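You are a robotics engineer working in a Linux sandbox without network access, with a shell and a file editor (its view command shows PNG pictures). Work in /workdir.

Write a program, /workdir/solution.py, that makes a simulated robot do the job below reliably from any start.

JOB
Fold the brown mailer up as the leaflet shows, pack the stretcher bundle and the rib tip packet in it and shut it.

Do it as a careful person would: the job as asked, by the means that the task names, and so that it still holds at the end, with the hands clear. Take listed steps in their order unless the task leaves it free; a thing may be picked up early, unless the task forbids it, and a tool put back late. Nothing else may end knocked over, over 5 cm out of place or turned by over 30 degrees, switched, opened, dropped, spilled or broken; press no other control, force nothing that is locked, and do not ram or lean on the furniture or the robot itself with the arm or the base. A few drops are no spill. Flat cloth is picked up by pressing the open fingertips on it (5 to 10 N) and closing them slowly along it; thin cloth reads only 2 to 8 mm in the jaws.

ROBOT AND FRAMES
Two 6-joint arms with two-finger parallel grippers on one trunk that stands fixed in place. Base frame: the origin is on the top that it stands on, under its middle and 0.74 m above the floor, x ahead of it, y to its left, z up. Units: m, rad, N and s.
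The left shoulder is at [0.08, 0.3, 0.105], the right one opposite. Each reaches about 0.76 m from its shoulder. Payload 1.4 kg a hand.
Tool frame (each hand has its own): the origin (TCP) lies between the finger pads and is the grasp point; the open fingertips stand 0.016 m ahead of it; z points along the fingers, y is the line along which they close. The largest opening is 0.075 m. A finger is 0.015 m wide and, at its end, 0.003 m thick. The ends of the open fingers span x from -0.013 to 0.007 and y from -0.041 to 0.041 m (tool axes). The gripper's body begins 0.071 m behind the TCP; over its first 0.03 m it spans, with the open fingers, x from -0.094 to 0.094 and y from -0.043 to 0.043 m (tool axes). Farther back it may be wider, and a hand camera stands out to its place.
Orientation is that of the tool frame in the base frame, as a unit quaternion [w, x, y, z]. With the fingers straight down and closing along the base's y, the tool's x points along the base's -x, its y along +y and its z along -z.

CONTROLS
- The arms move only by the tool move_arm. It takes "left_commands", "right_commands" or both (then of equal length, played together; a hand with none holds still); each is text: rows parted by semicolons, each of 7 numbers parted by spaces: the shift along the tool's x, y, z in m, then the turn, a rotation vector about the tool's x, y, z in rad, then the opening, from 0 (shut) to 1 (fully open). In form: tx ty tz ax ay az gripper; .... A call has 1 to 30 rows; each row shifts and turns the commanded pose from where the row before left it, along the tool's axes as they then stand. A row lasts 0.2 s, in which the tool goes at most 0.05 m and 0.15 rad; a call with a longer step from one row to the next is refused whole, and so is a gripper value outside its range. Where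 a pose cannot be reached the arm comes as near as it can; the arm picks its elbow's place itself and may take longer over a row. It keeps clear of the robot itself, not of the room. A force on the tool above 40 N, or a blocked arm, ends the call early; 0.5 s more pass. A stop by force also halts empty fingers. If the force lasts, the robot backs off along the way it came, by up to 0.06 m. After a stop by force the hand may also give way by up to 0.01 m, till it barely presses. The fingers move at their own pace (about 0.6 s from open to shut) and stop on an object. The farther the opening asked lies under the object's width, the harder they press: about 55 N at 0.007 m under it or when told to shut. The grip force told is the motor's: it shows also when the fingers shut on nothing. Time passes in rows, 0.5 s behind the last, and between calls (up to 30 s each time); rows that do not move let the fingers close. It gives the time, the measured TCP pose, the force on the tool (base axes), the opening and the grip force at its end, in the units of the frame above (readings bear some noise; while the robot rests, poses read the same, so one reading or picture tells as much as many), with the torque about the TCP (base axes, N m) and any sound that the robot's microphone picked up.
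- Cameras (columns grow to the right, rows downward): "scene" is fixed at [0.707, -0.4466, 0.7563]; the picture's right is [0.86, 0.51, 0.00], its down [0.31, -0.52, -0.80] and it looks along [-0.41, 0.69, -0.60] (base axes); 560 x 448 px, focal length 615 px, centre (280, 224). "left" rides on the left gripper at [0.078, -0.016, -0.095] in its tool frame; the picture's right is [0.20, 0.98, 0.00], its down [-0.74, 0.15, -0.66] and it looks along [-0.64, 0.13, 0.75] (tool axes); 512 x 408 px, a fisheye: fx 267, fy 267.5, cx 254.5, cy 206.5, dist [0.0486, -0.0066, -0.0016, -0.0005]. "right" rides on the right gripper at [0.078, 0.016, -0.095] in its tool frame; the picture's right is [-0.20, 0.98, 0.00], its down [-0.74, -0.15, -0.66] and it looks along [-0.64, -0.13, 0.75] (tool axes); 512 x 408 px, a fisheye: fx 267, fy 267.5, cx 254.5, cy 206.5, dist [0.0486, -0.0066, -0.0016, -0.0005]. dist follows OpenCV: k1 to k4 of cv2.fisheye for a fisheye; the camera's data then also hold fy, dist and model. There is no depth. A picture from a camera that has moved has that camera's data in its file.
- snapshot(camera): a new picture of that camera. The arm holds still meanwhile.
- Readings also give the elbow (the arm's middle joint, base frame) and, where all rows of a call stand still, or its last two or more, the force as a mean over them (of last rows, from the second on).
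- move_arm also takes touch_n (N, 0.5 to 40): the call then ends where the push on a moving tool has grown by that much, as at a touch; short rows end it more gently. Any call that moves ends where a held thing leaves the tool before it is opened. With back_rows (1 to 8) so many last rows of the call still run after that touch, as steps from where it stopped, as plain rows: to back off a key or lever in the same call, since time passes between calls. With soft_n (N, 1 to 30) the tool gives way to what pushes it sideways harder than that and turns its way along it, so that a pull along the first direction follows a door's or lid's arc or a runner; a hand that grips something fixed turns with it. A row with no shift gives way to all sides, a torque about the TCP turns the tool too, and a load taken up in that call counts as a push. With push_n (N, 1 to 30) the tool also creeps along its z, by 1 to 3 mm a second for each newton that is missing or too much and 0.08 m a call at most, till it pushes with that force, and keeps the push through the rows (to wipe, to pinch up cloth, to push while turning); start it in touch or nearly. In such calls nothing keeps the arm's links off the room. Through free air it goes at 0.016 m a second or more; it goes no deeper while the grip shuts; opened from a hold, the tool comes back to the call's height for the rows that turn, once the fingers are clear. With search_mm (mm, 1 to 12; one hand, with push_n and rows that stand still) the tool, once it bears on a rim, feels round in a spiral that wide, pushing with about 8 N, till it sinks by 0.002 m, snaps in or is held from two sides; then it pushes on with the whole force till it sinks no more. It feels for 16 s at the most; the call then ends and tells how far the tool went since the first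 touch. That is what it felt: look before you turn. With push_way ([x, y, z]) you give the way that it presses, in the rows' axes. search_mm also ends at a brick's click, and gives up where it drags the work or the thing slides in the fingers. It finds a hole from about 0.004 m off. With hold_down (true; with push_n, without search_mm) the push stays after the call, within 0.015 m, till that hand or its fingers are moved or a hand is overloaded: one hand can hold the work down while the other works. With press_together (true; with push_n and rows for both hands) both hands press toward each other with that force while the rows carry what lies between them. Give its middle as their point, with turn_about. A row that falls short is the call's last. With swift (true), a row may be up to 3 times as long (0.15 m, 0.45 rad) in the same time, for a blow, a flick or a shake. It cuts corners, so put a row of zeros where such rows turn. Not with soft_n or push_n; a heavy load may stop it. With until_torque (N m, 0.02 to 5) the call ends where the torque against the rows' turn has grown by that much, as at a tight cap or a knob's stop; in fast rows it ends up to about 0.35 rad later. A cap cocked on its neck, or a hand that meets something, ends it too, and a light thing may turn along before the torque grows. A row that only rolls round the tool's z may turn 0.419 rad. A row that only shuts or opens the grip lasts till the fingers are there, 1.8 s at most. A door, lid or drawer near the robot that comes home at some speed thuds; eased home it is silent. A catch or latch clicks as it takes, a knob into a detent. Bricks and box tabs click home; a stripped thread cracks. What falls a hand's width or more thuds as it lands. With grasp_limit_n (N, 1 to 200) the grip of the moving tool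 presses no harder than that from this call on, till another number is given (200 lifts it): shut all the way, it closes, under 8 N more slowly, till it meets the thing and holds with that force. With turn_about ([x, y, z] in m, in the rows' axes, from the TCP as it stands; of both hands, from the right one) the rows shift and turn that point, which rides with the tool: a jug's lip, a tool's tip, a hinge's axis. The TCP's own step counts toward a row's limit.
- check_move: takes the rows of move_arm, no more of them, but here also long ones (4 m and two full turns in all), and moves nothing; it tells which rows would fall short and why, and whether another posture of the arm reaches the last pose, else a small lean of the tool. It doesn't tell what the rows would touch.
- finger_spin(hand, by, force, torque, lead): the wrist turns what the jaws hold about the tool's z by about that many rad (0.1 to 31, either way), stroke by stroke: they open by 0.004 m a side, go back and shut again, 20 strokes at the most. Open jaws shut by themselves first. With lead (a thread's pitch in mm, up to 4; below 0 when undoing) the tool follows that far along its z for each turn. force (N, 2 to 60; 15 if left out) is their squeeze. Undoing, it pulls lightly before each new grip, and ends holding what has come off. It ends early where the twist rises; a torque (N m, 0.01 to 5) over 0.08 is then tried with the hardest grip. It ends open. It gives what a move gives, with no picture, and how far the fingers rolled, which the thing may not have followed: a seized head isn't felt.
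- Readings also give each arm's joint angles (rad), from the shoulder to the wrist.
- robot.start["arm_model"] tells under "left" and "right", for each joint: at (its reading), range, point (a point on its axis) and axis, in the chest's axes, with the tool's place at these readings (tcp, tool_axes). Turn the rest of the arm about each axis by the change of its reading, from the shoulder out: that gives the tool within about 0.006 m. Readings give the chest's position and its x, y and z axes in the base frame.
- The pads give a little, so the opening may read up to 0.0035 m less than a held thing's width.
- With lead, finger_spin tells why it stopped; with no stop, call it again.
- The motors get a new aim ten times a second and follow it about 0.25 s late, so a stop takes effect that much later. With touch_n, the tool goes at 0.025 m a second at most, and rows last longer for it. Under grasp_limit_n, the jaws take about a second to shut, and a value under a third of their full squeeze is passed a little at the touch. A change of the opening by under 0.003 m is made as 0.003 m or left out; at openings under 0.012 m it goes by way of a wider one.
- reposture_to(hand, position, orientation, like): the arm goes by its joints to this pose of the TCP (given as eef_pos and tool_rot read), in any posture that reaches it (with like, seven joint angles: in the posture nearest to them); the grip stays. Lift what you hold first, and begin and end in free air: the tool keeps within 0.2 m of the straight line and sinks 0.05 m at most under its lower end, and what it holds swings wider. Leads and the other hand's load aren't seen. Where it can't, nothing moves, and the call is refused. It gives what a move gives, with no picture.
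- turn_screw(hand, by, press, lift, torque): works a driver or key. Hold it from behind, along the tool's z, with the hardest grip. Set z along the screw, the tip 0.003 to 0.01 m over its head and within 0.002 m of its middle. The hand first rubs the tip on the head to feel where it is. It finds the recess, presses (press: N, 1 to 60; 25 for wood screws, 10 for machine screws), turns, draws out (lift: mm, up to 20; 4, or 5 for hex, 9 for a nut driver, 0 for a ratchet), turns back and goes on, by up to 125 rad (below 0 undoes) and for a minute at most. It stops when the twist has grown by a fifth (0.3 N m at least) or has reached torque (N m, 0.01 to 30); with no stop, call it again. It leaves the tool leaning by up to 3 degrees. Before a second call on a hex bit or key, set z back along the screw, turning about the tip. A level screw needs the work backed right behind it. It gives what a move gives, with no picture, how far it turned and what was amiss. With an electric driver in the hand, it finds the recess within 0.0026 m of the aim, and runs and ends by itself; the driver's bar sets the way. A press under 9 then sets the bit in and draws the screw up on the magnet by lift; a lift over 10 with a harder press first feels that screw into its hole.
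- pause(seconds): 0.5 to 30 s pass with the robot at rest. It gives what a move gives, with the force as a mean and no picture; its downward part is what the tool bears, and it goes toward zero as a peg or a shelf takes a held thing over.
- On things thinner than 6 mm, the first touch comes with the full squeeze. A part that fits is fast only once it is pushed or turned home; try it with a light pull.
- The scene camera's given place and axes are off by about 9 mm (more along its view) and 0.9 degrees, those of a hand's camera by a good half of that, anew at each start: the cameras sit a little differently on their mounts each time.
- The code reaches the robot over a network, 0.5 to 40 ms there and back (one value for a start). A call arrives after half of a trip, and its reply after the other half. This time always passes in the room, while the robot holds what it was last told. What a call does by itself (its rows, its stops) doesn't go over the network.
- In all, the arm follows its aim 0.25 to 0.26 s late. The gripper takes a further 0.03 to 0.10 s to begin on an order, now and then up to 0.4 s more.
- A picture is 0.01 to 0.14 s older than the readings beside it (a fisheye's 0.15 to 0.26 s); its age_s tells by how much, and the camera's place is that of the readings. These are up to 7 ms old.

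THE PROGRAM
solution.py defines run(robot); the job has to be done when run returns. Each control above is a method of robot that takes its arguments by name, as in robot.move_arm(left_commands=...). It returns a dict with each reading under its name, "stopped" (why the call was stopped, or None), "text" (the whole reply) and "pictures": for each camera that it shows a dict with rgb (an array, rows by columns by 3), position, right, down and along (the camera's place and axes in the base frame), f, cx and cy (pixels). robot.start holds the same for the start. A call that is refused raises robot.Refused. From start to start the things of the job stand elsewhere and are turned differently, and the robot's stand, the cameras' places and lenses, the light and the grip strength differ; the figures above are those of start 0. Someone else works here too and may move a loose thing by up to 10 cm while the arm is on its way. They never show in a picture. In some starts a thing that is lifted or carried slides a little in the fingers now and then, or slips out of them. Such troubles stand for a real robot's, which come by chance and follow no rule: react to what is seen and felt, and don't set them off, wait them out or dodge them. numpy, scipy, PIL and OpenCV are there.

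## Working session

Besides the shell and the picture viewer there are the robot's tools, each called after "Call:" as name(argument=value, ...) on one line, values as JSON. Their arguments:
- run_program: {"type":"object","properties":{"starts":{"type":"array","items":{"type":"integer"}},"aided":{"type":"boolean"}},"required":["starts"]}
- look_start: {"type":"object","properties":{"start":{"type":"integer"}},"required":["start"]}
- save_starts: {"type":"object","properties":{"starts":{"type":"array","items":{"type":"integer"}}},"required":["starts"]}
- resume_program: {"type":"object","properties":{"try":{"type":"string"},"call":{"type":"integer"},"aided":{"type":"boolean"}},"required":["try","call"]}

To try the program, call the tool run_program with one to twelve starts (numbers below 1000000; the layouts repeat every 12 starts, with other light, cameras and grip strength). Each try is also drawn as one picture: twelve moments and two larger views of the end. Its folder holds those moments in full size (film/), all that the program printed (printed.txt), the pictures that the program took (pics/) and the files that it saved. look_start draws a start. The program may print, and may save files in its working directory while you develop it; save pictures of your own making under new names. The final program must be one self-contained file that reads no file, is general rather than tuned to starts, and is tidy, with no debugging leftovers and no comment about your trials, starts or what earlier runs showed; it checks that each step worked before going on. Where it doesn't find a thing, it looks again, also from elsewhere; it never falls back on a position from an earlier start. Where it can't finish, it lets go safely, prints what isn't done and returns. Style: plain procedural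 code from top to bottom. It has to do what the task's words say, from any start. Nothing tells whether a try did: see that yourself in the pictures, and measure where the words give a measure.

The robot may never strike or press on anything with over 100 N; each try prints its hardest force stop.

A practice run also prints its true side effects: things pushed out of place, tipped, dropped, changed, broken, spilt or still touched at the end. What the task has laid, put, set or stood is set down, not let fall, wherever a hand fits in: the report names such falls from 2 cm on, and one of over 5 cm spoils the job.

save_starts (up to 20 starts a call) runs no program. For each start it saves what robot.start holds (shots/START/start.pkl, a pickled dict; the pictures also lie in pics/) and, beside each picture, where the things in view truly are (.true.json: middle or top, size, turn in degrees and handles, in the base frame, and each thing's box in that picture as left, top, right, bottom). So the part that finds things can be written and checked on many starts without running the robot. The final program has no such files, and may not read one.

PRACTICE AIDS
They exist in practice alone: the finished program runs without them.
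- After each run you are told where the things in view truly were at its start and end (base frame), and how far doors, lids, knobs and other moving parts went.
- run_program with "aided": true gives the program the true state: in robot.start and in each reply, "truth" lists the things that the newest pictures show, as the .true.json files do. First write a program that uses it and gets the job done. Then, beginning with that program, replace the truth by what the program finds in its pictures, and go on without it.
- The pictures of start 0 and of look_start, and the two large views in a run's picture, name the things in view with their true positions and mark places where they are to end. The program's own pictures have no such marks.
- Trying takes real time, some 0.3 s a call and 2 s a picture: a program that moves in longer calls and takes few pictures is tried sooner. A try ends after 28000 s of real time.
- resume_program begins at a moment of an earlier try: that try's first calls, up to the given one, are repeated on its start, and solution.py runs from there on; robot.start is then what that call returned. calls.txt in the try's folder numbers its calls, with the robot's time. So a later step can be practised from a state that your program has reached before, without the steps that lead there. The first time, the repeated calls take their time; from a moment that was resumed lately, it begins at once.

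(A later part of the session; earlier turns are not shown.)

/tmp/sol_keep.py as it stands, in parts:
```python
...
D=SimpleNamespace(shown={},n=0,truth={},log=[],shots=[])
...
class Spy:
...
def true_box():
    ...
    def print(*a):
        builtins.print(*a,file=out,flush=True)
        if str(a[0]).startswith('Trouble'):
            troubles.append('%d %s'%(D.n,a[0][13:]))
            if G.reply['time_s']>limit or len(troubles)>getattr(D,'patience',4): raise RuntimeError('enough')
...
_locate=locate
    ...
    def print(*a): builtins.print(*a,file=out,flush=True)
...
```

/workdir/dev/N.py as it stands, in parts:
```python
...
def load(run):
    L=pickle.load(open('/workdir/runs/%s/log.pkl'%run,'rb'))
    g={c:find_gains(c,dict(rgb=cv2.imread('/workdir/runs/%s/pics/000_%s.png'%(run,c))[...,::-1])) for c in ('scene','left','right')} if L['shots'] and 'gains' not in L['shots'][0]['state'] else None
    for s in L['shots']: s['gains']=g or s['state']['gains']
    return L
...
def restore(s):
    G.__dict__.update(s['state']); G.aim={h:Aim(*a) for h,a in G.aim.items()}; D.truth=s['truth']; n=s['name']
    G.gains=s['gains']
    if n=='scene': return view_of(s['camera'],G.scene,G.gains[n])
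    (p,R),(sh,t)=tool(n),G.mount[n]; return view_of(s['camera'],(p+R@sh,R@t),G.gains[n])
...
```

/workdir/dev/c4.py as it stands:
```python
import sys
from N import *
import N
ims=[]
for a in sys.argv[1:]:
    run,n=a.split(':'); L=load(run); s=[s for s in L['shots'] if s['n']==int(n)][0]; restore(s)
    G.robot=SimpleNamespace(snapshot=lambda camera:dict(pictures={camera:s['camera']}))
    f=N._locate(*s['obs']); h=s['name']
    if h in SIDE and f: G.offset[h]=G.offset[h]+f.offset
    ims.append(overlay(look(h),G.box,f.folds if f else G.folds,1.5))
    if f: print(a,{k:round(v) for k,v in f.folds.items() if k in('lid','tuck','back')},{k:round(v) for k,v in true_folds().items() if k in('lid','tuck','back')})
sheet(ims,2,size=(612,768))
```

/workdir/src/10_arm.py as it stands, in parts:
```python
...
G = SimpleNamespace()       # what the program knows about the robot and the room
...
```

```bash
cd /workdir && cat dev/dbg.py dev/x0.py dev/x1.py dev/x2.py
```

```text
# ---- practice wrapper (never in the final program)
import pickle, traceback
D=SimpleNamespace(shown={},n=0,truth={},log=[],shots=[])
SHORT={'front':'fw','back':'bw','lid':'l','tuck':'lt','front ear':'fe','back ear':'be','outer':'ow','top':'wt','inner':'iw','wing':'lw'}
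LONG={'front':'front wall','back':'back wall','lid':'lid','tuck':'tuck flap','front ear':'front ear','back ear':'back ear','outer':'outer wall','top':'wall top','inner':'inner wall','wing':'lid wing'}
def tname(k):
    s,_,r=k.partition(' ')
    return 'brown mailer '+(OTHER[s]+' '+LONG[r] if s in SIDE else LONG.get(k,''))
def sname(k):
    s,_,r=k.partition(' '); return s[0].upper()+SHORT[r] if s in SIDE else SHORT[k]
def note(r):
    for t in r.get('truth') or []: D.truth[t['name']]=dict(t,n=D.n)
def strip(r): return {k:v for k,v in r.items() if k not in('pictures',)}
class Spy:
    def __init__(s,r): s.r=r; s.start=r.start; s.Refused=r.Refused; note(r.start)
    def __getattr__(s,name):
        def f(**k):
            D.n+=1; r=getattr(s.r,name)(**k); note(r)
            if name=='snapshot':
                c=k['camera']; D.shots.append(dict(n=D.n,name=c,camera=r['pictures'][c],truth=dict(D.truth),state=state(),tag=getattr(D,'tag',''),obs=getattr(D,'obs',None)))
            else:
                D.log.append(dict(n=D.n,name=name,r=strip(r),command=dict(getattr(G,'command',{})),truth=dict(D.truth)))
                for kk,v in r.items():
                    if v and ('reach' in kk or kk=='stopped' or 'sound' in kk or 'heard' in kk): print('  !',D.n,kk,str(v)[:160])
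            return r
        return f
def state(): return pickle.loads(pickle.dumps({k:(strip(v) if k=='reply' else {h:tuple(a) for h,a in v.items()} if k=='aim' else None if k=='carried' else v) for k,v in G.__dict__.items() if k!='robot'}))
def true_box():
    m=D.truth['brown mailer']; R=Rz(rad(m['yaw']-90)); A=[];B=[]
    for k in ('front','back','lid','tuck','left outer','right outer','left top','right top','left inner','right inner'):
        t=D.truth.get(tname(k))
        if t and t.get('n')==m.get('n'): A.append(t['axis']); B.append(PANELS[k].axis)
    if m['tilt']>0 and len(A)>1 and np.linalg.matrix_rank(np.array(B))>1: R=Rotation.align_vectors(A,B)[0].as_matrix()
    p=V(*m['centre'])-R@V(0,0,0.0015)+getattr(G,'dbg_shift',0)
    if m['centre'][2]<0.0025: p[2]=0
    return p,R
def true_folds(): return {k:D.truth[tname(k)]['now'] for k in PANELS if k!='bottom' and tname(k) in D.truth}
def use_truth(): G.box=true_box(); G.folds=true_folds()
def st(tag='',*hands):
    s='%d %s'%(D.n,tag)
    if D.truth:
        c,B=true_box(); s+=' box %d,%d,%d th %.0f'%(*(1000*c).round(),heading_of(B))+(' pitch %.0f roll %.0f'%(-deg(B[2,0]),deg(B[2,1])) if B[2,2]<0.9998 else '')+' |'
        s+=' '.join('%s=%.0f%s'%(sname(k),a,'?'*(D.truth[tname(k)].get('n',0)<D.n)) for k,a in true_folds().items() if abs(a)>1.5 and (tag.startswith('==') or tag=='FAILED' or abs(a-D.shown.get(k,0))>1.5))
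        D.shown.update({k:a for k,a in true_folds().items() if abs(a-D.shown.get(k,0))>1.5})
    for h in hands:
        p,R=tool(h); c,B=G.box or (ZERO,np.eye(3)); a=G.aim[h]
        s+=' | %s tip %s err %s %.0fdeg w%.1f'%(h[0],(B.T@(p+R@TIP-c)*1000).round().astype(int),(B.T@(p-a.p)*1000).round().astype(int),deg(np.linalg.norm(turn_of(R@a.R.T))),1000*width(h))
    print(s)
def chk():
    c,B=true_box(); print('   est err mm',((G.box[0]-c)*1000).round(1),'deg',deg(turn_of(G.box[1]@B.T)).round(1))
def dbg_good(name,h,hold,way,pose):
    print(name,h,hold,way,(1000*(pose[0]-D.truth[name]['centre']-G.dbg_shift)).round(1) if name in D.truth else '')
def info():
    G.dbg_shift=0
    if D.truth: chk(); G.dbg_shift=(G.box[0]-true_box()[0])*[1,1,0]
    print('edge',round(G.edge,3),G.first,G.parking,[deg(G.offset[h]).round(1).tolist() for h in SIDE])
def save(tag):
    pickle.dump(dict(state(),n=D.n,truth=D.truth),open('s%d.pkl'%D.n,'wb')); st('== '+tag+' done t=%.0f'%G.reply['time_s'])
def practice(robot,first=0,last=99,resume=None,extra=[],limit=1500):
    global print
    import builtins
    out=open('log.txt','w'); troubles=[]
    def print(*a):
        builtins.print(*a,file=out,flush=True)
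        if str(a[0]).startswith('Trouble'):
            troubles.append('%d %s'%(D.n,a[0][13:]))
            if G.reply['time_s']>limit or len(troubles)>getattr(D,'patience',4): raise RuntimeError('enough')
    robot=Spy(robot); D.live=True; end='all done'
    try:
        if resume:
            if '*' in resume:
                import glob
                resume=[f[14:-4] for f in sorted(glob.glob('/workdir/runs/%s.pkl'%resume)) for r in [pickle.load(open(f,'rb'))['reply']] if abs(r['time_s']-robot.start['time_s'])<0.3 and np.allclose(r['left_eef_pos']+r['right_eef_pos'],list(robot.start['left_eef_pos'])+list(robot.start['right_eef_pos']),atol=2e-3)][-1]; print('resume',resume)
            s=pickle.load(open('/workdir/runs/%s.pkl'%resume,'rb')); D.n=s.pop('n'); D.truth={**s.pop('truth'),**D.truth}; G.__dict__.update(s); G.robot=robot
            G.aim={h:Aim(*a) for h,a in G.aim.items()}; G.parking=s.get('parking',dict(left=50,right=50))
        else:
            D.tag='start'; wake(robot); calibrate(); info(); find_goods(); save('start')
        for k,step in list(enumerate(steps()))[first:last]:
            D.tag=step[0]; attempt(*step); save('%d %s'%(k,step[0]))
        for step in extra: D.tag=step.__name__; step(); save(D.tag)
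    except Exception as e: print(traceback.format_exc()[-500:]); st('FAILED','left','right'); end='FAILED in %s: %r'%(D.tag,e)
    finally: builtins.print(end,D.n,troubles); pickle.dump(dict(log=D.log,shots=D.shots),open('log.pkl','wb'))

_locate=locate
def locate(camera,names,tilted):
    """vision, compared with the truth"""
    D.obs=(camera,names,tilted); before=G.box
    f=_locate(camera,names,tilted); D.obs=None
    if not getattr(D,'live',False): return f
    s='   %d %s'%(D.n,camera[0].upper())+(' %d/%d m%.2f'%(f.support,f.traced,f.missing) if f else ' NOT FOUND '+' '.join('%d/%d m%.2f'%(f.support,f.traced,f.missing) for f in D.tries))
    if f: s+=' moved %.0f'%(1000*np.linalg.norm(G.box[0]-before[0]))
    if f and D.truth:
        c,B=true_box(); F=true_folds()
        s+=' err %s %.1f '%(((G.box[0]-c)*1000).round().astype(int),deg(turn_of(G.box[1]@B.T))[2])+' '.join('%s%+.0f'%(sname(n),G.folds[n]-v) for n,v in F.items() if abs(G.folds[n]-v)>(3 if n in names else 9))
    if f and camera in SIDE: s+=' dq %s'%deg(f.offset).round(1)
    print(s); return f
def rewind(robot,run,call):
    """the state right after a call in the middle of a step"""
    L=pickle.load(open('/workdir/runs/%s/log.pkl'%run,'rb')); s=[s for s in L['shots'] if s['n']<=call][-1]
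    G.__dict__.update(s['state']); G.aim={h:Aim(*a) for h,a in G.aim.items()}; G.parking=s['state'].get('parking',dict(left=50,right=50))
    if s['obs']:
        class Still:
            def snapshot(self,camera): return dict(pictures={camera:s['camera']})
        G.robot=Still(); f=_locate(*s['obs'])
        if f and s['name'] in SIDE: G.offset[s['name']]=G.offset[s['name']]+f.offset
    e=[e for e in L['log'] if e['n']<=call][-1]; G.reply=e['r']; G.command=dict(e['command']); G.robot=robot; D.n=call; D.truth={**e['truth'],**D.truth}
    for h in SIDE:
        if np.linalg.norm(G.command[h][0]-s['state']['command'][h][0])>1e-4: G.aim[h]=Aim(*tool(h))
def trial(robot,run,call,*jobs):
    global print
    import builtins
    out=open('log.txt','w')
    def print(*a): builtins.print(*a,file=out,flush=True)
    robot=Spy(robot); rewind(robot,run,call); D.live=True; D.tag='trial'
    try:
        for job in jobs: job()
    except Exception as e: print(traceback.format_exc()[-500:]); st('FAILED','left','right')
    finally: pickle.dump(dict(log=D.log,shots=D.shots),open('log.pkl','wb'))
def linger():
    G.reply=G.robot.pause(seconds=30); look('scene')
def run(robot): practice(robot,extra=[linger])
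D.patience=2
def run(robot): practice(robot,first=13,resume='083_start*/s*')
D.patience=1
def v1():
    for c in ('scene','right'): look(c)
    for g in (0.9,0):
        set_grip('right',g); st('g','right')
    set_grip('right',0.9); go('right',backed(G.aim['right'],0.006)); set_grip('right',0); st('6 back','right'); look('right')
def run(robot): trial(robot,'091_start70',290,v1)
```

```bash
cd /workdir/dev && python3 c4.py 095_start97:365 095_start97:371 095_start97:398 095_start97:413
```

```text
095_start97:365 {'back': 80, 'lid': 0, 'tuck': 66} {'back': 89, 'lid': -1, 'tuck': 61}
095_start97:371 {'back': 89, 'lid': 0, 'tuck': 58} {'back': 89, 'lid': -1, 'tuck': 61}
095_start97:398 {'back': 69, 'lid': 74, 'tuck': 90} {'back': 91, 'lid': 52, 'tuck': 51}
095_start97:413 {'back': 92, 'lid': 53, 'tuck': 90} {'back': 91, 'lid': 53, 'tuck': 48}
```

View /workdir/pics/m.png

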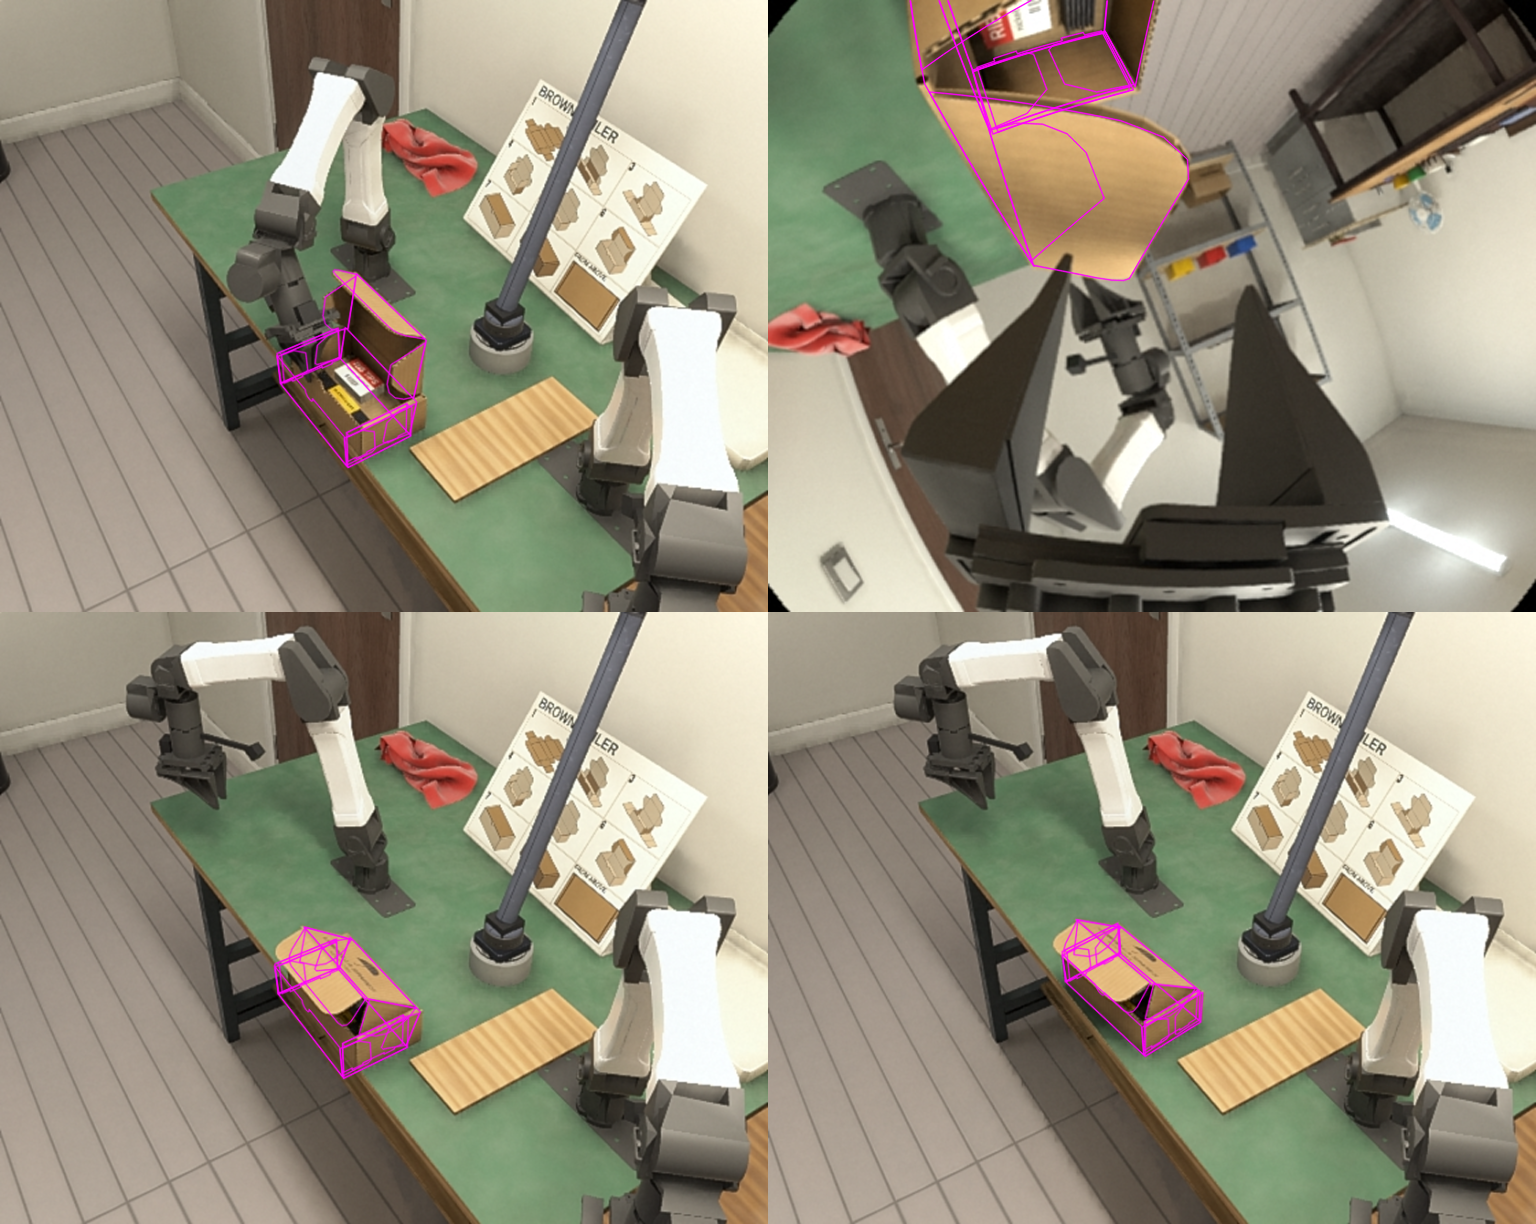

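```bash
cd /workdir/dev && cat > c20.py <<'E'
import sys
from N import *
import N
for a in sys.argv[1:]:
    run,n=a.split(':'); L=load(run); s=[s for s in L['shots'] if s['n']==int(n)][0]; restore(s)
    G.robot=SimpleNamespace(snapshot=lambda camera:dict(pictures={camera:s['camera']}))
    print(a,'before',((G.box[0]-true_box()[0])*1000).round(),s['obs'])
    f=N._locate(*s['obs'])
    for t in D.tries: print('  ',t.support,t.traced,round(t.missing,2),t.good,((t.box[0]-true_box()[0])*1000).round(),{k:round(v) for k,v in t.folds.items() if k in('lid','tuck','back','front')})
E
python3 c20.py 095_start97:365 095_start97:369 095_start97:372 095_start97:398; cat c10.py; cat ../src/60_sides.py | sed -n 1,90p; ls
```

```text
095_start97:365 before [-7. -5.  0.] ('scene', (), False)
   229 292 0.08 True [24.  4.  0.] {'front': 88, 'back': 80, 'lid': 0, 'tuck': 66}
   244 309 0.08 True [26.  3.  0.] {'front': 89, 'back': 80, 'lid': 0, 'tuck': 67}
   236 308 0.08 True [25.  4.  0.] {'front': 88, 'back': 80, 'lid': 0, 'tuck': 66}
095_start97:369 before [24.  4.  0.] ('scene', (), False)
   284 363 0.09 True [25.  4. -0.] {'front': 88, 'back': 80, 'lid': 0, 'tuck': 65}
   287 364 0.09 True [26.  4. -0.] {'front': 88, 'back': 80, 'lid': 0, 'tuck': 67}
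   283 365 0.09 True [25.  4. -0.] {'front': 88, 'back': 80, 'lid': 0, 'tuck': 66}
095_start97:372 before [25.  4. -0.] ('scene', (), False)
   251 331 0.09 True [25.  4. -0.] {'front': 88, 'back': 80, 'lid': 0, 'tuck': 66}
   258 335 0.09 True [26.  3. -0.] {'front': 88, 'back': 79, 'lid': 0, 'tuck': 67}
   251 330 0.09 True [25.  4. -0.] {'front': 88, 'back': 80, 'lid': 0, 'tuck': 66}
095_start97:398 before [21.  8. -0.] ('scene', ('lid',), False)
   189 312 0.02 True [21.  2.  0.] {'front': 88, 'back': 75, 'lid': 67, 'tuck': 90}
   222 307 0.02 True [22.  3.  0.] {'front': 88, 'back': 71, 'lid': 71, 'tuck': 90}
   188 311 0.02 True [21.  2.  0.] {'front': 88, 'back': 75, 'lid': 67, 'tuck': 90}
   233 307 0.02 True [22.  3.  1.] {'front': 88, 'back': 70, 'lid': 73, 'tuck': 90}
   222 307 0.02 True [22.  3.  0.] {'front': 87, 'back': 71, 'lid': 71, 'tuck': 90}
import sys,re,glob
tot=0
for pat in sys.argv[1:]:
  for f in sorted(glob.glob('/workdir/runs/%s*/log.txt'%pat)):
    step=''
    for l in open(f):
        if '== ' in l: step=l.split('== ')[1][:2]
        m=re.match(r' +(\d+) ([SLR]) (\d+)/(\d+) m([\d.]+) moved (\d+) err \[(.*?)\] (\S+)(.*)',l)
        if 'NOT FOUND' in l: print(f.split('/')[-2],'after',step,l.strip())
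        if m:
            tot+=1; e=[int(v) for v in m[7].split()]
            big=[x for x in re.findall(r'[A-Za-z]+[+-]\d+',m[9]) if abs(int(re.search(r'[+-]\d+',x)[0]))>22]
            if m[2]=='S' and (max(map(abs,e))>8 or abs(float(m[8]))>3) or max(map(abs,e))>14 or big: print(f.split('/')[-2],'after',step,l.strip()[:130])
print(tot)


# ---------------------------------------------------------------- the side walls

def pointing(heading, elevation, roll):
    """Tool axes with the fingers pointing down at `elevation` toward a heading, their broad side `roll` right of up."""
    z = V(cosd(elevation) * cosd(heading), cosd(elevation) * sind(heading), -sind(elevation))
    right = V(sind(heading), -cosd(heading), 0)
    return frame(z, np.cross(cosd(roll) * np.cross(right, z) + sind(roll) * right, z))


def ear_way(h, wall):
    """The aims with which the shut fingertips push an ear round its crease, nearly flat against its wall."""
    s, height, radius = (1, 28, 34) if wall == 'front' else (-1, np.interp(G.folds['back'], (75, 88), (23, 27)), 31.5)
    R = pointing(78, 40, 0) if s > 0 else pointing(136, 54, -155)
    hinge = V(s * (54 + height / np.tan(rad(G.folds[wall]))), -97.3, height)
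    aims = []
    for angle in (-30 if s > 0 else -26, 0, 30, 60, 90, 115, 140, 158, 172):
        out, ahead = V(-s * sind(angle), -cosd(angle), 0), V(-s * cosd(angle), sind(angle), 0)
        point = hinge + (radius + 8 * (angle < 0)) * out - 4 * ahead
        aims.append(on_box(h, point, R, 0.0, 290 / radius * spring(max(angle, 0)) * ahead, tip=TIP))
    return aims


def holding(g, box=None, press=8.0):
    """The aim of the hand that holds the front wall upright."""
    return on_front(g, 88, -50, 35, press=press, box=box)


def hold_at(g, box):
    """Slide the mailer to a place by its front wall and hold it down there."""
    if G.holder == OTHER[g]:
        leave(G.holder)
    if not G.holder:
        take(g, lambda: holding(g, press=0)._replace(grip=0.5))
        G.holder = g
    go(g, holding(g, press=0), *(holding(g, blend(G.box, box, t), 0) for t in (0.33, 0.67, 1)), holding(g, box), step=0.02)
    check_pinch(g)
    G.box = box
    observe()


def set_down_at(g, box):
    """Leave the mailer at a place."""
    shift, turn = gap_between(G.box, box)
    if shift > 0.015 or turn > 6:
        hold_at(g, box)
    if G.holder:
        leave(G.holder)
        observe()


def beside(h, aim, out, up):
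    """An aim shifted out to the hand's own side of the mailer, and up (mm)."""
    return shifted(aim, G.box[1] @ V(0, out * SIDE[h], up) / 1000)


def fold_ear(h, wall):
    swing(h, beside(h, ear_way(h, wall)[0], 70, 24))
    sight(h)
    way = ear_way(h, wall)
    go(h, way[0], step=0.02)
    st('at ear', h)
    go(h, *way[1:], step=0.01)
    st('ear', h)
    square = way[4]._replace(force=ZERO)
    go(h, way[6]._replace(force=way[6].force / 2), square, beside(h, square, 70, 24), step=0.015)
    G.folds['%s %s ear' % (h, wall)] = 90


# The inner fingertip's way round a side flap: its x, y and z and the opening (mm), the fingers' elevation and
# their tilt toward the front wall (degrees), and the push along y and z (N).
SCOOP = ((6, -245, 22, 0, 30, 0, 0, 0), (6, -197, 18, 0, 30, 0, 0, 0), (6, -180, 68, 0, 30, 0, 1, 1),
         (6, -160, 85, 20, 32, 0, 1, 1), (6, -145, 93, 42, 35, 0, 1, 0.5), (6, -128, 98, 62, 39, 0, 1.2, 0.5),
         (6, -100, 100, 62, 46, 0, 1.5, 0), (6, -76, 95, 62, 48, 0, 1.5, -1), (6, -64, 87, 56, 50, 0, 0.5, -1.5),
         (6, -62, 75, 50, 62, 0, 0.5, -2), (6, -190, 100, 62, 52, 0, 0, 0))
OVER = ((8, -180, 88, 62, 68, 18, 0, 0), (8, -145, 90, 62, 64, 18, 0.5, 0), (8, -112, 100, 62, 56, 18, 1.2, 0),
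        (8, -76, 95, 62, 52, 18, 1.5, -1))
OVER_CURLED = ((8, -150, 92, 70, 42, 18, 0, 0), (8, -120, 92, 70, 41, 18, 0, 0), (8, -88, 92, 70, 41, 18, 1.5, 0),
               (8, -57, 92, 68, 44, 18, 2.5, 0))
DOWN = ((8, -64, 86, 55, 52, 18, 0.5, -1.5), (8, -62, 73, 48, 65, 18, 0.5, -2), (6, -62, 55, 43, 80, 15, 0.5, -3),
        (4, -64, 38, 40, 90, 10, 0, -2), (3, -68, 28, 35, 90, 7, 0, -1), (3, -81, 28, 22, 90, 7, 0, 0))


def roll_aim(h, x, y, z, opening, elevation, tilt, *push):
    R = Ry(rad(tilt)) @ pointing(np.interp(elevation, (40, 60), (85, 90)), elevation, 90)
    return on_box(h, (x, y, z), R, opening / 75, V(0, *push), tip=TIP + opening / 2000 * Y)


def side_place(h):
L.py
N.py
a1.py
a2.py
a3.py
a4.py
a5.py
a6.py
a7.py
a8.py
a9.py
aid.py
b1.py
b2.py
body.py
c1.py
c10.py
c11.py
c12.py
c13.py
c14.py
c15.py
c16.py
c17.py
c18.py
c19.py
c2.py
c20.py
c21.py
c22.py
c23.py
c3.py
c4.py
c5.py
c6.py
c7.py
c8.py
c9.py
calib.pkl
dbg.py
dry.py
e1.py
e10.py
e11.py
e2.py
e3.py
e4.py
e5.py
e6.py
e7.py
e8.py
e9.py
geo.py
geo2.py
hinge.py
lib0.py
mk
mk.sh
mont.py
probe_rows.pkl
r2.py
r3.py
r4.py
r5.py
r6.py
r7.py
r8.py
rect.py
release.py
release_094.py
replay.py
s1.py
s2.py
s3.py
s4.py
src_070
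src_073
src_076
src_081
src_083
src_087
src_088
src_091
sub.py
t1.py
t2.py
t3.py
t4.py
t5.py
t6.py
t7.py
tab.py
tr.py
u1.py
u10.py
u11.py
u12.py
u13.py
u14.py
u15.py
u16.py
u2.py
u3.py
u4.py
u5.py
u6.py
u7.py
u8.py
u9.py
v1.py
v10.py
v2.py
v3.py
v4.py
v5.py
v6.py
v7.py
v8.py
v9.py
vis0.py
vis1.py
w1.py
w10.py
w11.py
w12.py
w2.py
w3.py
w4.py
w5.py
w6.py
w7.py
w8.py
w9.py
x0.py
x1.py
x2.py
x3.py
y1.py
y2.py
y3.py
z1.py
z2.py
z3.py
z4.py
z5.py
z6.py
z7.py
```

```bash
cd /workdir && cat src/40_start.py src/50_walls.py; nproc; ls runs | tail -60 | tr '\n' ' '; ls runs/095_start97 runs/095_start97/pics | head -50
```

```text
# ---------------------------------------------------------------- getting ready

def gap_between(a, b):
    """How far apart two poses of the mailer are: m and degrees."""
    return np.linalg.norm(a[0] - b[0]), deg(np.linalg.norm(turn_of(a[1].T @ b[1])))


def best_parking(h, camera):
    """How far an arm has to swing out, so as not to hide the work from a camera."""
    points = np.stack(np.meshgrid(np.linspace(0.1, 0.4, 10), np.linspace(-0.3, 0.3, 20), (0, 0.1)), -1).reshape(-1, 3)

    def shown(angle):
        arm = fine_balls(h, ik(h, *out_of_the_way(h, angle)[:2]), 1.0)
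        return unhidden(SimpleNamespace(p=np.array(camera['position']), arms=arm), points).mean() - angle / 4000

    return max(range(50, 101, 10), key=shown)


def wake(robot):
    G.robot, G.reply, G.heard = robot, robot.start, ''
    G.scene, G.edge, G.box, G.folds, G.goods = None, 0.5, None, dict.fromkeys(PANELS, 0), {}
    G.holder, G.carried, G.board = None, None, np.zeros((1, 4))
    G.offset, G.calibrated = ({h: np.zeros(6) for h in SIDE} for _ in range(2))
    G.grip = {h: 1.0 for h in SIDE}
    G.command = {h: read_pose(h) for h in SIDE}
    G.aim = {h: Aim(*read_pose(h)) for h in SIDE}
    G.gains = {name: find_gains(name, camera) for name, camera in robot.start['pictures'].items()}
    G.mount = {h: find_mount(h, robot.start['pictures'][h]) for h in SIDE}
    G.parking = {h: best_parking(h, robot.start['pictures']['scene']) for h in SIDE}
    for h in SIDE:
        anchor(h, parked(h))


def in_sight(h, aim, points):
    """Which points a hand's camera would show from an aim, clear of its own gripper."""
    shift, turn = G.mount[h]
    view = SimpleNamespace(camera=G.robot.start['pictures'][h], p=aim.p + aim.R @ shift, R=aim.R @ turn)
    u, v = project(view, points).T
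    return (np.abs(u - 256) < 235) & (v > 15) & (v < 300) & ((v < 200) | (np.abs(u - 256) < 70) | (np.abs(u - 256) > 160))


def survey_aims(h, box, count=6):
    """Poses from which a hand's camera sees much of the blank's outline, in postures as unlike as can be."""
    points, out, _ = rim_in_room(panel_poses(box, {}), slice(None))
    beside = points + 0.005 * out
    outline = points[(first_hit(panel_poses(box, {}), box[0] + Z, unit(beside - box[0] - Z))[0] < 0)
                     & (beside[:, 0] < G.edge - 0.02)]
    random, found = np.random.default_rng(0), []
    for _ in range(2500):
        p = V(random.uniform(0.19, 0.38), box[0][1] + random.uniform(-0.2, 0.2), random.uniform(0.08, 0.14))
        aim = Aim(p, downward(random.uniform(0, 360), random.uniform(0, 35), random.uniform(0, 360)))
        q = ik(h, aim.p, aim.R)
        joints, axes, _, _ = links(h, q)
        if joints[4, 0] > 0.17 and abs(q[0]) < 1.15 and room(h, aim) > 0.035:
            effect = np.hstack([np.cross(axes, p - joints) / 0.0015, axes / 0.007])
            found.append((in_sight(h, aim, outline).sum(), aim, effect @ effect.T))
    found = sorted(found, key=lambda f: -f[0])[:max(count, len(found) // 4)]
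    known, aims = np.eye(6), []
    while found and len(aims) < count:
        _, aim, gain = found.pop(int(np.argmax([np.linalg.slogdet(known + f[2])[1] - sum(
            1 / (0.1 + np.linalg.norm(turn_of(f[1].R.T @ a.R))) for a in aims) for f in found])))
        known = known + gain
        aims.append(aim)
    return aims


def sighting(h, found):
    """A hand's joint readings, the mailer's pose in its tool frame, and the weights for that pose's errors."""
    (p, R), (c, B) = tool(h), found.box
    lever = np.eye(6)
    lever[:3, 3:] = np.cross(np.eye(3), c - p).T
    spread = 16 * found.spread[:6, :6] + lever @ np.diag([0.0015] * 3 + [0.008] * 3) ** 2 @ lever.T
    return h, read_joints(h), R.T @ (c - p), R.T @ B, np.linalg.inv(np.linalg.cholesky(spread))


def survey(box):
    """Look at the blank with both hands."""
    sightings = []
    for h in SIDE:
        for aim in survey_aims(h, box):
            swing(h, aim)
            G.reply = G.robot.pause(seconds=0.5)
            view = look(h)
            guess = search_blank(view, heading_of(box[1]) + np.arange(-9, 10, 3), box[0])[0]
            found = fit_mailer(view, guess, {}, ANYWHERE, spans=(30, 24, 16, 10, 6, 4, 3, 3))
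            if found.support > max(60, 0.7 * found.traced):
                sightings.append(sighting(h, found))
        park(h)
    return sightings


def agree(sightings, box, doubt=0.02):
    """The blank's pose and the joints' offsets with which all sightings agree best."""
    def unpacked(x):
        return (box[0] + V(x[0], x[1], 0), Rz(x[2]) @ box[1]), {'left': x[3:9], 'right': x[9:15]}

    def errors(x):
        (c, B), offset = unpacked(x)
        found = [x[:3] / doubt, x[3:] / 0.03]
        for h, q, point, axes, weights in sightings:
            p, R = fk(h, q + offset[h])
            found.append(softened(weights @ np.r_[p + R @ point - c, turn_of(R @ axes @ B.T)], 3))
        return np.concatenate(found)

    return unpacked(least_squares(errors, np.zeros(15), x_scale=0.01).x)


def find_blank():
    """A picture of the scene camera and the blank's pose in it. Where it does not show, the arms make way."""
    for angle in (None, 100, 30):
        for h in SIDE if angle else ():
            G.parking[h] = angle
            park(h)
        view = look('scene')
        box, quality = search_blank(view)
        found = fit_mailer(view, box, {}, ANYWHERE, spans=(8, 6, 4, 3, 2))
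        if quality > 0.35 and found.support > 60:
            return view, found.box
    raise Failed('the flat mailer is not in view')


def calibrate():
    """Find the joints' offsets, the blank's pose and the scene camera's."""
    for _ in range(4):
        view, before = find_blank()
        G.edge = find_table_edge(view, 0)
        sightings = survey(levelled(before))
        view, after = find_blank()
        shift, turn = gap_between(before, after)
        if shift < 0.004 and turn < 1 and all(sum(s[0] == h for s in sightings) >= 3 for h in SIDE):
            break
    else:
        raise Failed('the hands could not see the blank lying still')
    G.box, G.calibrated = agree(sightings, levelled(before))
    for h in SIDE:
        set_offset(h, G.calibrated[h])
    turn = G.box[1] @ after[1].T
    G.scene = view.p, view.R = G.box[0] + turn @ (view.p - after[0]), turn @ view.R
    G.edge = find_table_edge(view, G.box[0][1] / 2)
    G.first = 'right' if G.box[0][1] > 0 else 'left'


# ---------------------------------------------------------------- the front and back walls

def spring(angle):
    """The moment (N m) that bends a long crease to this angle for the first time."""
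    return 0.004 * angle + 0.04 * (angle > 0)


def blend(a, b, t):
    """A pose of the mailer on the way from one to another."""
    return between(Aim(*a), Aim(*b), float(np.clip(t, 0, 1)))[:2]


def points_of(box, outline):
    return box[0] + outline @ box[1].T


def free_space(points):
    """How much more room than they need points of the mailer have beside the board and, if high up, the robot."""
    posts = cdist(points[:, :2], [(0, 0), foot('left')[:2], foot('right')[:2]])
    posts[:, 1:] -= np.interp(points[:, 2:], (0.05, 0.08), (0.009, 0.028))      # the shoulders stand out
    return min(np.interp(cdist(points, G.board[:, :3]).min(), (0, 0.012, 0.02), (-0.03, -0.002, 0)),
               np.min(posts[points[:, 2] > 0.03], initial=1) - 0.056)


def find_place(box, work, sweep=None, ahead=(-2, 0, 1), turns=range(-4, 5), avoid=None):
    """The pose nearest to `box` that has room for the mailer, or the points it will `sweep`, and for some aims on it.

    The mailer also keeps away from the balls in `avoid`."""
    (c, B), outline = G.box, outline_of(G.folds)[::3]

    def worth(change):
        p, R = box[0] + change * [1, 1, 0], Rz(change[2] / 0.12) @ box[1]
        points = sweep((p, R)) if sweep else points_of((p, R), outline)
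        gaps = [free_space(points), 0 if avoid is None else gap(np.insert(points, 3, 0.025, 1), avoid)]
        for h, aim in work:
            aim = Aim(p + R @ B.T @ (aim.p - c), R @ B.T @ aim.R, None, R @ B.T @ aim.force, R @ B.T @ aim.torque)
            gaps += [room(h, aim) - 0.012, gap(fine_balls(h, ik(h, aim.p, aim.R), 0.3), G.board) - 0.006]
        return 10 * min(0, *gaps) - np.linalg.norm(change), (p, R)

    best = worth(ZERO)
    for change in sorted(itertools.product(ahead, range(-10, 11), turns), key=np.linalg.norm):
        if -np.linalg.norm(change) / 100 > best[0]:
            best = max(best, worth(V(*change) / 100), key=lambda found: found[0])
    print('   place', (1000 * (best[1][0] - box[0])).round(), round(heading_of(best[1][1]) - heading_of(box[1])), round(1000 * best[0]))  # dbg
    return best[1]


PRESS_POINTS = np.array([(x, s * y, 3) for s in (-1, 1) for x, y in
                         ((0, 200), (0, 133), (0, 75), (-35, 85), (85, 75), (-85, 75), (-85, 30), (82, 120), (-82, 120),
                          (-170, 65), (-178, 113))]) / 1000


def pressing(point, R, box):
    return Aim(box[0] + box[1] @ point - R @ TIP, R, 0.0)


def drag_holds(target):
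    """For each hand a place to press on the blank and a turn of the tool that leave room all the way to a target."""
    boxes = [blend(G.box, target, t) for t in (0, 0.5, 1)]
    turns = [downward(heading, lean, toward) for heading in range(0, 360, 45)
             for lean, toward in ((0, 0), (20, 0), (20, 70), (20, -70), (15, 140), (15, -140))]
    holds = {h: [] for h in SIDE}
    for point in PRESS_POINTS:
        if max((c + B @ point)[0] for c, B in boxes) < G.edge - 0.025:
            for h in SIDE:
                found = []
                for R in turns:
                    aims = [pressing(point, R, box) for box in boxes]
                    spare = room(h, shifted(aims[0], 0.04 * Z))
                    if spare > 0.03:
                        found.append((min(spare, *(room(h, aim) for aim in aims + [shifted(aims[2], 0.04 * Z)])), point, R, aims))
                holds[h] += [f for f in sorted(found, key=lambda f: -f[0])[:6] if f[0] > 0.03]
    best = (0, None)
    for left in holds['left']:
        for right in holds['right']:
            span = np.linalg.norm(left[1] - right[1])
            worth = min(left[0], right[0], 0.07) + min(span, 0.3) / 5
            if span > 0.18 and worth > best[0] and all(apart(a, b) > 0.035 for a, b in zip(left[3], right[3])):
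                best = worth, {'left': left[1:3], 'right': right[1:3]}
    return best[1]


def drag(holds, target, push=7.0):
    """Press on the flat blank with both hands and slide it to a target, unless it has been moved meanwhile."""
    def press(box, rub, felt):
        """Each hand's hold is set right, along the axes `felt`, by where its fingers have come to rest."""
        aims = {h: pressing(*holds[h], box) for h in SIDE}
        move(0.012, **{h: [aims[h]._replace(force=rub[h] - push * Z)] for h in SIDE})
        lags = {h: aims[h].p - tool(h)[0] for h in SIDE}
        holds.update({h: (point - box[1].T @ lags[h] * felt, R) for h, (point, R) in holds.items()})
        st('press', *SIDE)
        return lags

    for h in SIDE:
        swing(h, shifted(pressing(*holds[h], G.box), 0.04 * Z))
    before = G.box
    if observe() and gap_between(before, G.box)[0] > 0.015:
        return
    G.box = before
    move(0.01, **{h: [shifted(pressing(*holds[h], G.box), -0.003 * Z)] for h in SIDE})
    for _ in range(4):
        if all(lag[2] < 0.0015 for lag in press(G.box, dict.fromkeys(SIDE, ZERO), X + Y + Z).values()):
            break
    rub = {h: 0.6 * push * unit(pressing(*holds[h], target).p - tool(h)[0]) for h in SIDE}
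    for t in (0.3, 0.6, 0.85, 1, 1):
        for h, lag in press(blend(G.box, target, t), rub, Z).items():
            rub[h] = np.clip(rub[h] + 150 * lag * [1, 1, 0], -10, 10)
    aims = {h: pressing(*holds[h], target) for h in SIDE}
    move(0.01, **{h: [aims[h]._replace(force=-push * Z / 2), shifted(aims[h], 0.04 * Z)] for h in SIDE})
    G.box = target


def drag_toward(goal):
    """Slide the blank as far toward a goal as the hands' reach and the board allow."""
    outline = outline_of(G.folds)[::3]
    needed = free_space(points_of(G.box, outline)) - 0.002
    for shift, turn in ((1, 1), (1, 0.6), (0.6, 0.6), (0.6, 0.3), (0.3, 0.3), (0.6, 0), (0.3, 0), (0, 0.3)):
        target = blend(G.box, goal, shift)[0], blend(G.box, goal, turn)[1]
        if all(free_space(points_of(blend(G.box, target, t), outline)) > needed for t in np.linspace(0.1, 1, 10)):
            holds = drag_holds(target)
            if holds:
                return drag(holds, target)
    raise Failed('the hands find no way to slide the blank')


def edge_place():
    """Where the front wall can be pinched, with room for the blank to turn there."""
    def sweep(box):
        return np.vstack([points_of((box[0], Rz(-SIDE[G.first] * rad(turn)) @ box[1]), outline) for turn in range(0, 31, 5)])

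    outline = outline_of(G.folds)[::3]
    return find_place(placed(G.first, G.edge - 0.04, 0.14, np.interp(G.edge, (0.3, 0.43), (-43, -52))), [], sweep, [0], [0])


def drag_to_edge():
    """Slide the blank until a corner of its front wall stands out over the table's edge."""
    goal = edge_place()
    for tries in range(8):
        shift, turn = gap_between(G.box, goal)
        print('drag', round(shift, 3), round(turn, 1))  # dbg
        if shift < 0.012 and turn < 3.5 + tries / 3:
            return
        drag_toward(goal)
        for h in SIDE:
            park(h)
        find_mailer()
    raise Failed('the blank could not be brought to the edge of the table')


def on_front(h, angle, y, lean, grip=None, depth=44, press=0.0, moment=0.0, box=None):
    """The aim that pinches the front wall, standing at `angle`, `depth` mm from its crease."""
    up, inward = V(cosd(angle), 0, sind(angle)), V(-sind(angle), 0, cosd(angle))
    R = frame(sind(lean) * Y - cosd(lean) * up, inward)
    torque = np.cross(-depth / 1000 * up, -press * Z) - moment * Y
    return on_box(h, V(54, y, 1.5) + depth * up, R, grip, -press * Z, torque, box=box)


def check_pinch(h):
    p, R = tool(h)
    shift, turn = gap_between((p, R), G.aim[h])
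    if not 0.001 < width(h) < 0.007:
        raise Failed('the %s hand has no hold of the card' % h)
    if shift > 0.035 or turn > 12:
        raise Failed('the %s hand is held back' % h)


def take(h, pinch, *names, distance=0.07, rise=0.0, tilted=False):
    """Look from close by, then pinch the card; `pinch` gives the aim for what is known of the mailer."""
    swing(h, shifted(backed(pinch(), distance), rise * Z))
    sight(h, *names, tilted=tilted)
    go(h, *[backed(pinch(), distance)] * (3 if rise else 1), pinch(), step=0.018)
    st('before pinch', h)
    set_grip(h, 0)
    check_pinch(h)


def leave(h, distance=0.06):
    """Stop pressing, let go, draw back and park."""
    slack = G.aim[h]._replace(force=ZERO, torque=ZERO)
    opening = np.clip(G.grip[h] or width(h) / 0.075 + 0.3, 0.45, 1)
    go(h, slack, slack, slack._replace(grip=opening), grasp_limit_n=200)
    go(h, slack, backed(slack, distance), step=0.025)
    park(h)
    if G.holder == h:
        G.holder = None


def fold_front():
    """Fold the front wall far over and hold it there for a while, so that it then stands upright."""
    h = G.first
    if G.folds['front'] < 60:
        drag_to_edge()

    def pinch():
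        aim = on_front(h, G.folds['front'], 60, 38, 0.45)
        return aim._replace(R=aim.R @ Rz(rad(-4) * SIDE[h]))

    take(h, pinch, distance=0.066, rise=0.1)
    home = find_place(placed(h, min(0.28, G.edge - 0.04), 0.14, 0), [(h, on_front(h, a, 60, 38)) for a in (90, 145)])
    start = G.folds['front']
    go(h, *(on_front(h, a, 60, 38, press=2 + spring(a) / 0.1, moment=spring(a), box=blend(G.box, home, (a - max(40, start)) / 65))
            for a in np.arange(148, start, -5)[::-1]), step=0.02)
    st('fold', h)
    G.box, G.folds['front'] = home, 60
    check_pinch(h)
    G.reply = G.robot.pause(seconds=30)
    st('held', h)
    go(h, *(on_front(h, a, 60, 38, press=(a - 80) / 10, moment=(a - 88) / 100) for a in range(138, 87, -10)), step=0.02)
    G.folds.update({'front': 88, 'left front ear': -14, 'right front ear': -14})
    leave(h)
    observe()


def on_back_ear(h, angle, grip=None, press=0.0, moment=0.0, box=None):
    """The aim that pinches the hand's own back ear, and the wing beside it, with the back wall at `angle`."""
    up, outward = V(-cosd(angle), 0, sind(angle)), V(-sind(angle), 0, -cosd(angle))
    bent = turned(-rad(np.interp(angle, (115, 150), (0, 14))) * up)
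    R = bent @ frame(sind(57) * Y - cosd(57) * up, outward)
    torque = np.cross(0.035 * Y - 0.046 * up, -press * Z) + moment * Y
    return on_box(h, V(-54, -97, 1.5) + 46 * up - 23 * bent @ Y, R, grip, -press * Z, torque, box=box)


def back_way(h):
    return [on_back_ear(h, a, None, 3 + spring(a) / 0.1, spring(a)) for a in range(65, 156, 5)]


def rolled(h, box, angle, pivot):
    """The mailer with a hand's own side lifted, turned about a line `pivot` mm beyond its middle."""
    point, R = for_hand(h, pivot / 1000 * Y, Rx(-rad(angle)))
    return box[0] + box[1] @ (point - R @ point), box[1] @ R


def way_down(h, tipped, home):
    """The tipped mailer's poses on its way down to the table, each with the share of that way.

    Its far side is lifted first, since the table bends the ear and the flap there up into each other's way.
    It keeps its distance from the robot until the lid has risen."""
    lifted = rolled(h, tipped, -8, -120)
    way = [(t, blend(lifted, home, t)) for t in np.linspace(0, 1, 6)]
    return [(t, (p + (t - t ** 3) * max(0, lifted[0][0] - home[0][0]) * X, R)) for t, (p, R) in way]


def back_places(h):
    """Where the blank is tipped, and where its back wall is folded; on the way the lid rises past the robot."""
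    outlines = [outline_of({**G.folds, 'back': 62 * t})[::3] for t, _ in way_down(h, G.box, G.box)]

    def sweep(raised, home):
        way = way_down(h, rolled(h, raised, 22, 141), home)
        return np.vstack([points_of(box, outline) for (_, box), outline in zip(way, outlines)])

    pinch, folding = on_back_ear(h, 0, box=rolled(h, G.box, 22, 141)), [(h, aim) for aim in back_way(h)[::6]]
    tipping = [(h, pinch), (h, backed(pinch, 0.05))]
    usual = placed(h, min(0.29, G.edge - 0.025), 0.125, 8)
    home = find_place(usual, folding, lambda box: points_of(box, outlines[-1]))
    for _ in range(2):
        raised = find_place(placed(h, 0.34, 0.125, 15), tipping, lambda box: sweep(box, home), range(-2, 3))
        home = find_place(usual, folding, lambda box: sweep(raised, box), range(-2, 1 + int((G.edge - usual[0][0] - 0.01) * 100)))
    return raised, home


def fold_back():
    """One hand tips the blank by its front wall, so that the other can pinch the back ear and fold the wall by it."""
    h, g = G.first, OTHER[G.first]

    def handle(box, press=0.0):
        return on_front(g, 88, 0, 25, press=press, box=box)

    take(g, lambda: handle(G.box)._replace(grip=0.5))
    G.holder = g
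    raised, home = back_places(h)
    go(g, *(handle(rolled(h, blend(G.box, raised, t), 25 * t, 141)) for t in np.linspace(0.2, 1, 5)), step=0.015)
    st('raised', g)
    check_pinch(g)
    p, R = rolled(h, raised, 22, 141)
    G.box = p + (tool(g)[0] - G.aim[g].p) * [1, 1, 0], R
    G.folds.update({g + ' outer': 12, g + ' top': 6, g + ' inner': 5})
    observe(tilted=True)
    take(h, lambda: on_back_ear(h, G.folds['back'], 0.5), distance=0.05, tilted=True)
    way = [(t, max(0, G.folds['back']) * (1 - t) + 62 * t, box) for t, box in way_down(h, G.box, home)]
    move(0.012, **{h: [on_back_ear(h, a, None, 2 * t ** 3 + spring(a) / 0.1, spring(a), box) for t, a, box in way],
                   g: [handle(box, 3 * t ** 3) for t, a, box in way]})
    st('down', h, g)
    G.box = home
    G.folds.update({'back': 62, g + ' outer': 0, g + ' top': 0, g + ' inner': 0})
    check_pinch(h)
    leave(g)
    go(h, *back_way(h), step=0.02)
    st('fold', h)
    check_pinch(h)
    go(h, *(on_back_ear(h, a, press=(a - 80) / 10, moment=(a - 85) / 100) for a in range(145, 84, -10)), step=0.02)
    G.folds['back'] = 74
    leave(h)
    observe()
2
083_start163 083_start164 083_start165 083_start166 083_start167 084_start163 085_start162 086_start163 087_start168 087_start169 087_start170 087_start171 087_start172 087_start173 087_start174 087_start175 087_start176 087_start177 087_start178 087_start179 088_start169 088_start178 088_start60 088_start61 088_start64 088_start65 088_start69 088_start70 088_start73 088_start82 088_start85 088_start94 089_start61 090_start61 091_start100 091_start101 091_start105 091_start106 091_start109 091_start118 091_start61 091_start65 091_start70 091_start82 091_start85 091_start97 092_start70 094_start109 095_start120 095_start121 095_start122 095_start126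 095_start127 095_start130 095_start131 095_start133 095_start142 095_start65 095_start70 095_start97 runs/095_start97:
calls.txt
film
film.png
log.pkl
log.txt
pics
printed.txt
s102.pkl
s125.pkl
s144.pkl
s155.pkl
s186.pkl
s206.pkl
s217.pkl
s238.pkl
s270.pkl
s302.pkl
s331.pkl
s345.pkl
s363.pkl
s46.pkl
solution.py

runs/095_start97/pics:
000_left.json
000_left.png
000_right.json
000_right.png
000_scene.json
000_scene.png
003_scene.json
003_scene.png
007_left.json
007_left.png
011_left.json
011_left.png
015_left.json
015_left.png
019_left.json
019_left.png
022_left.json
022_left.png
026_left.json
026_left.png
033_right.json
033_right.png
037_right.json
037_right.png
041_right.json
```

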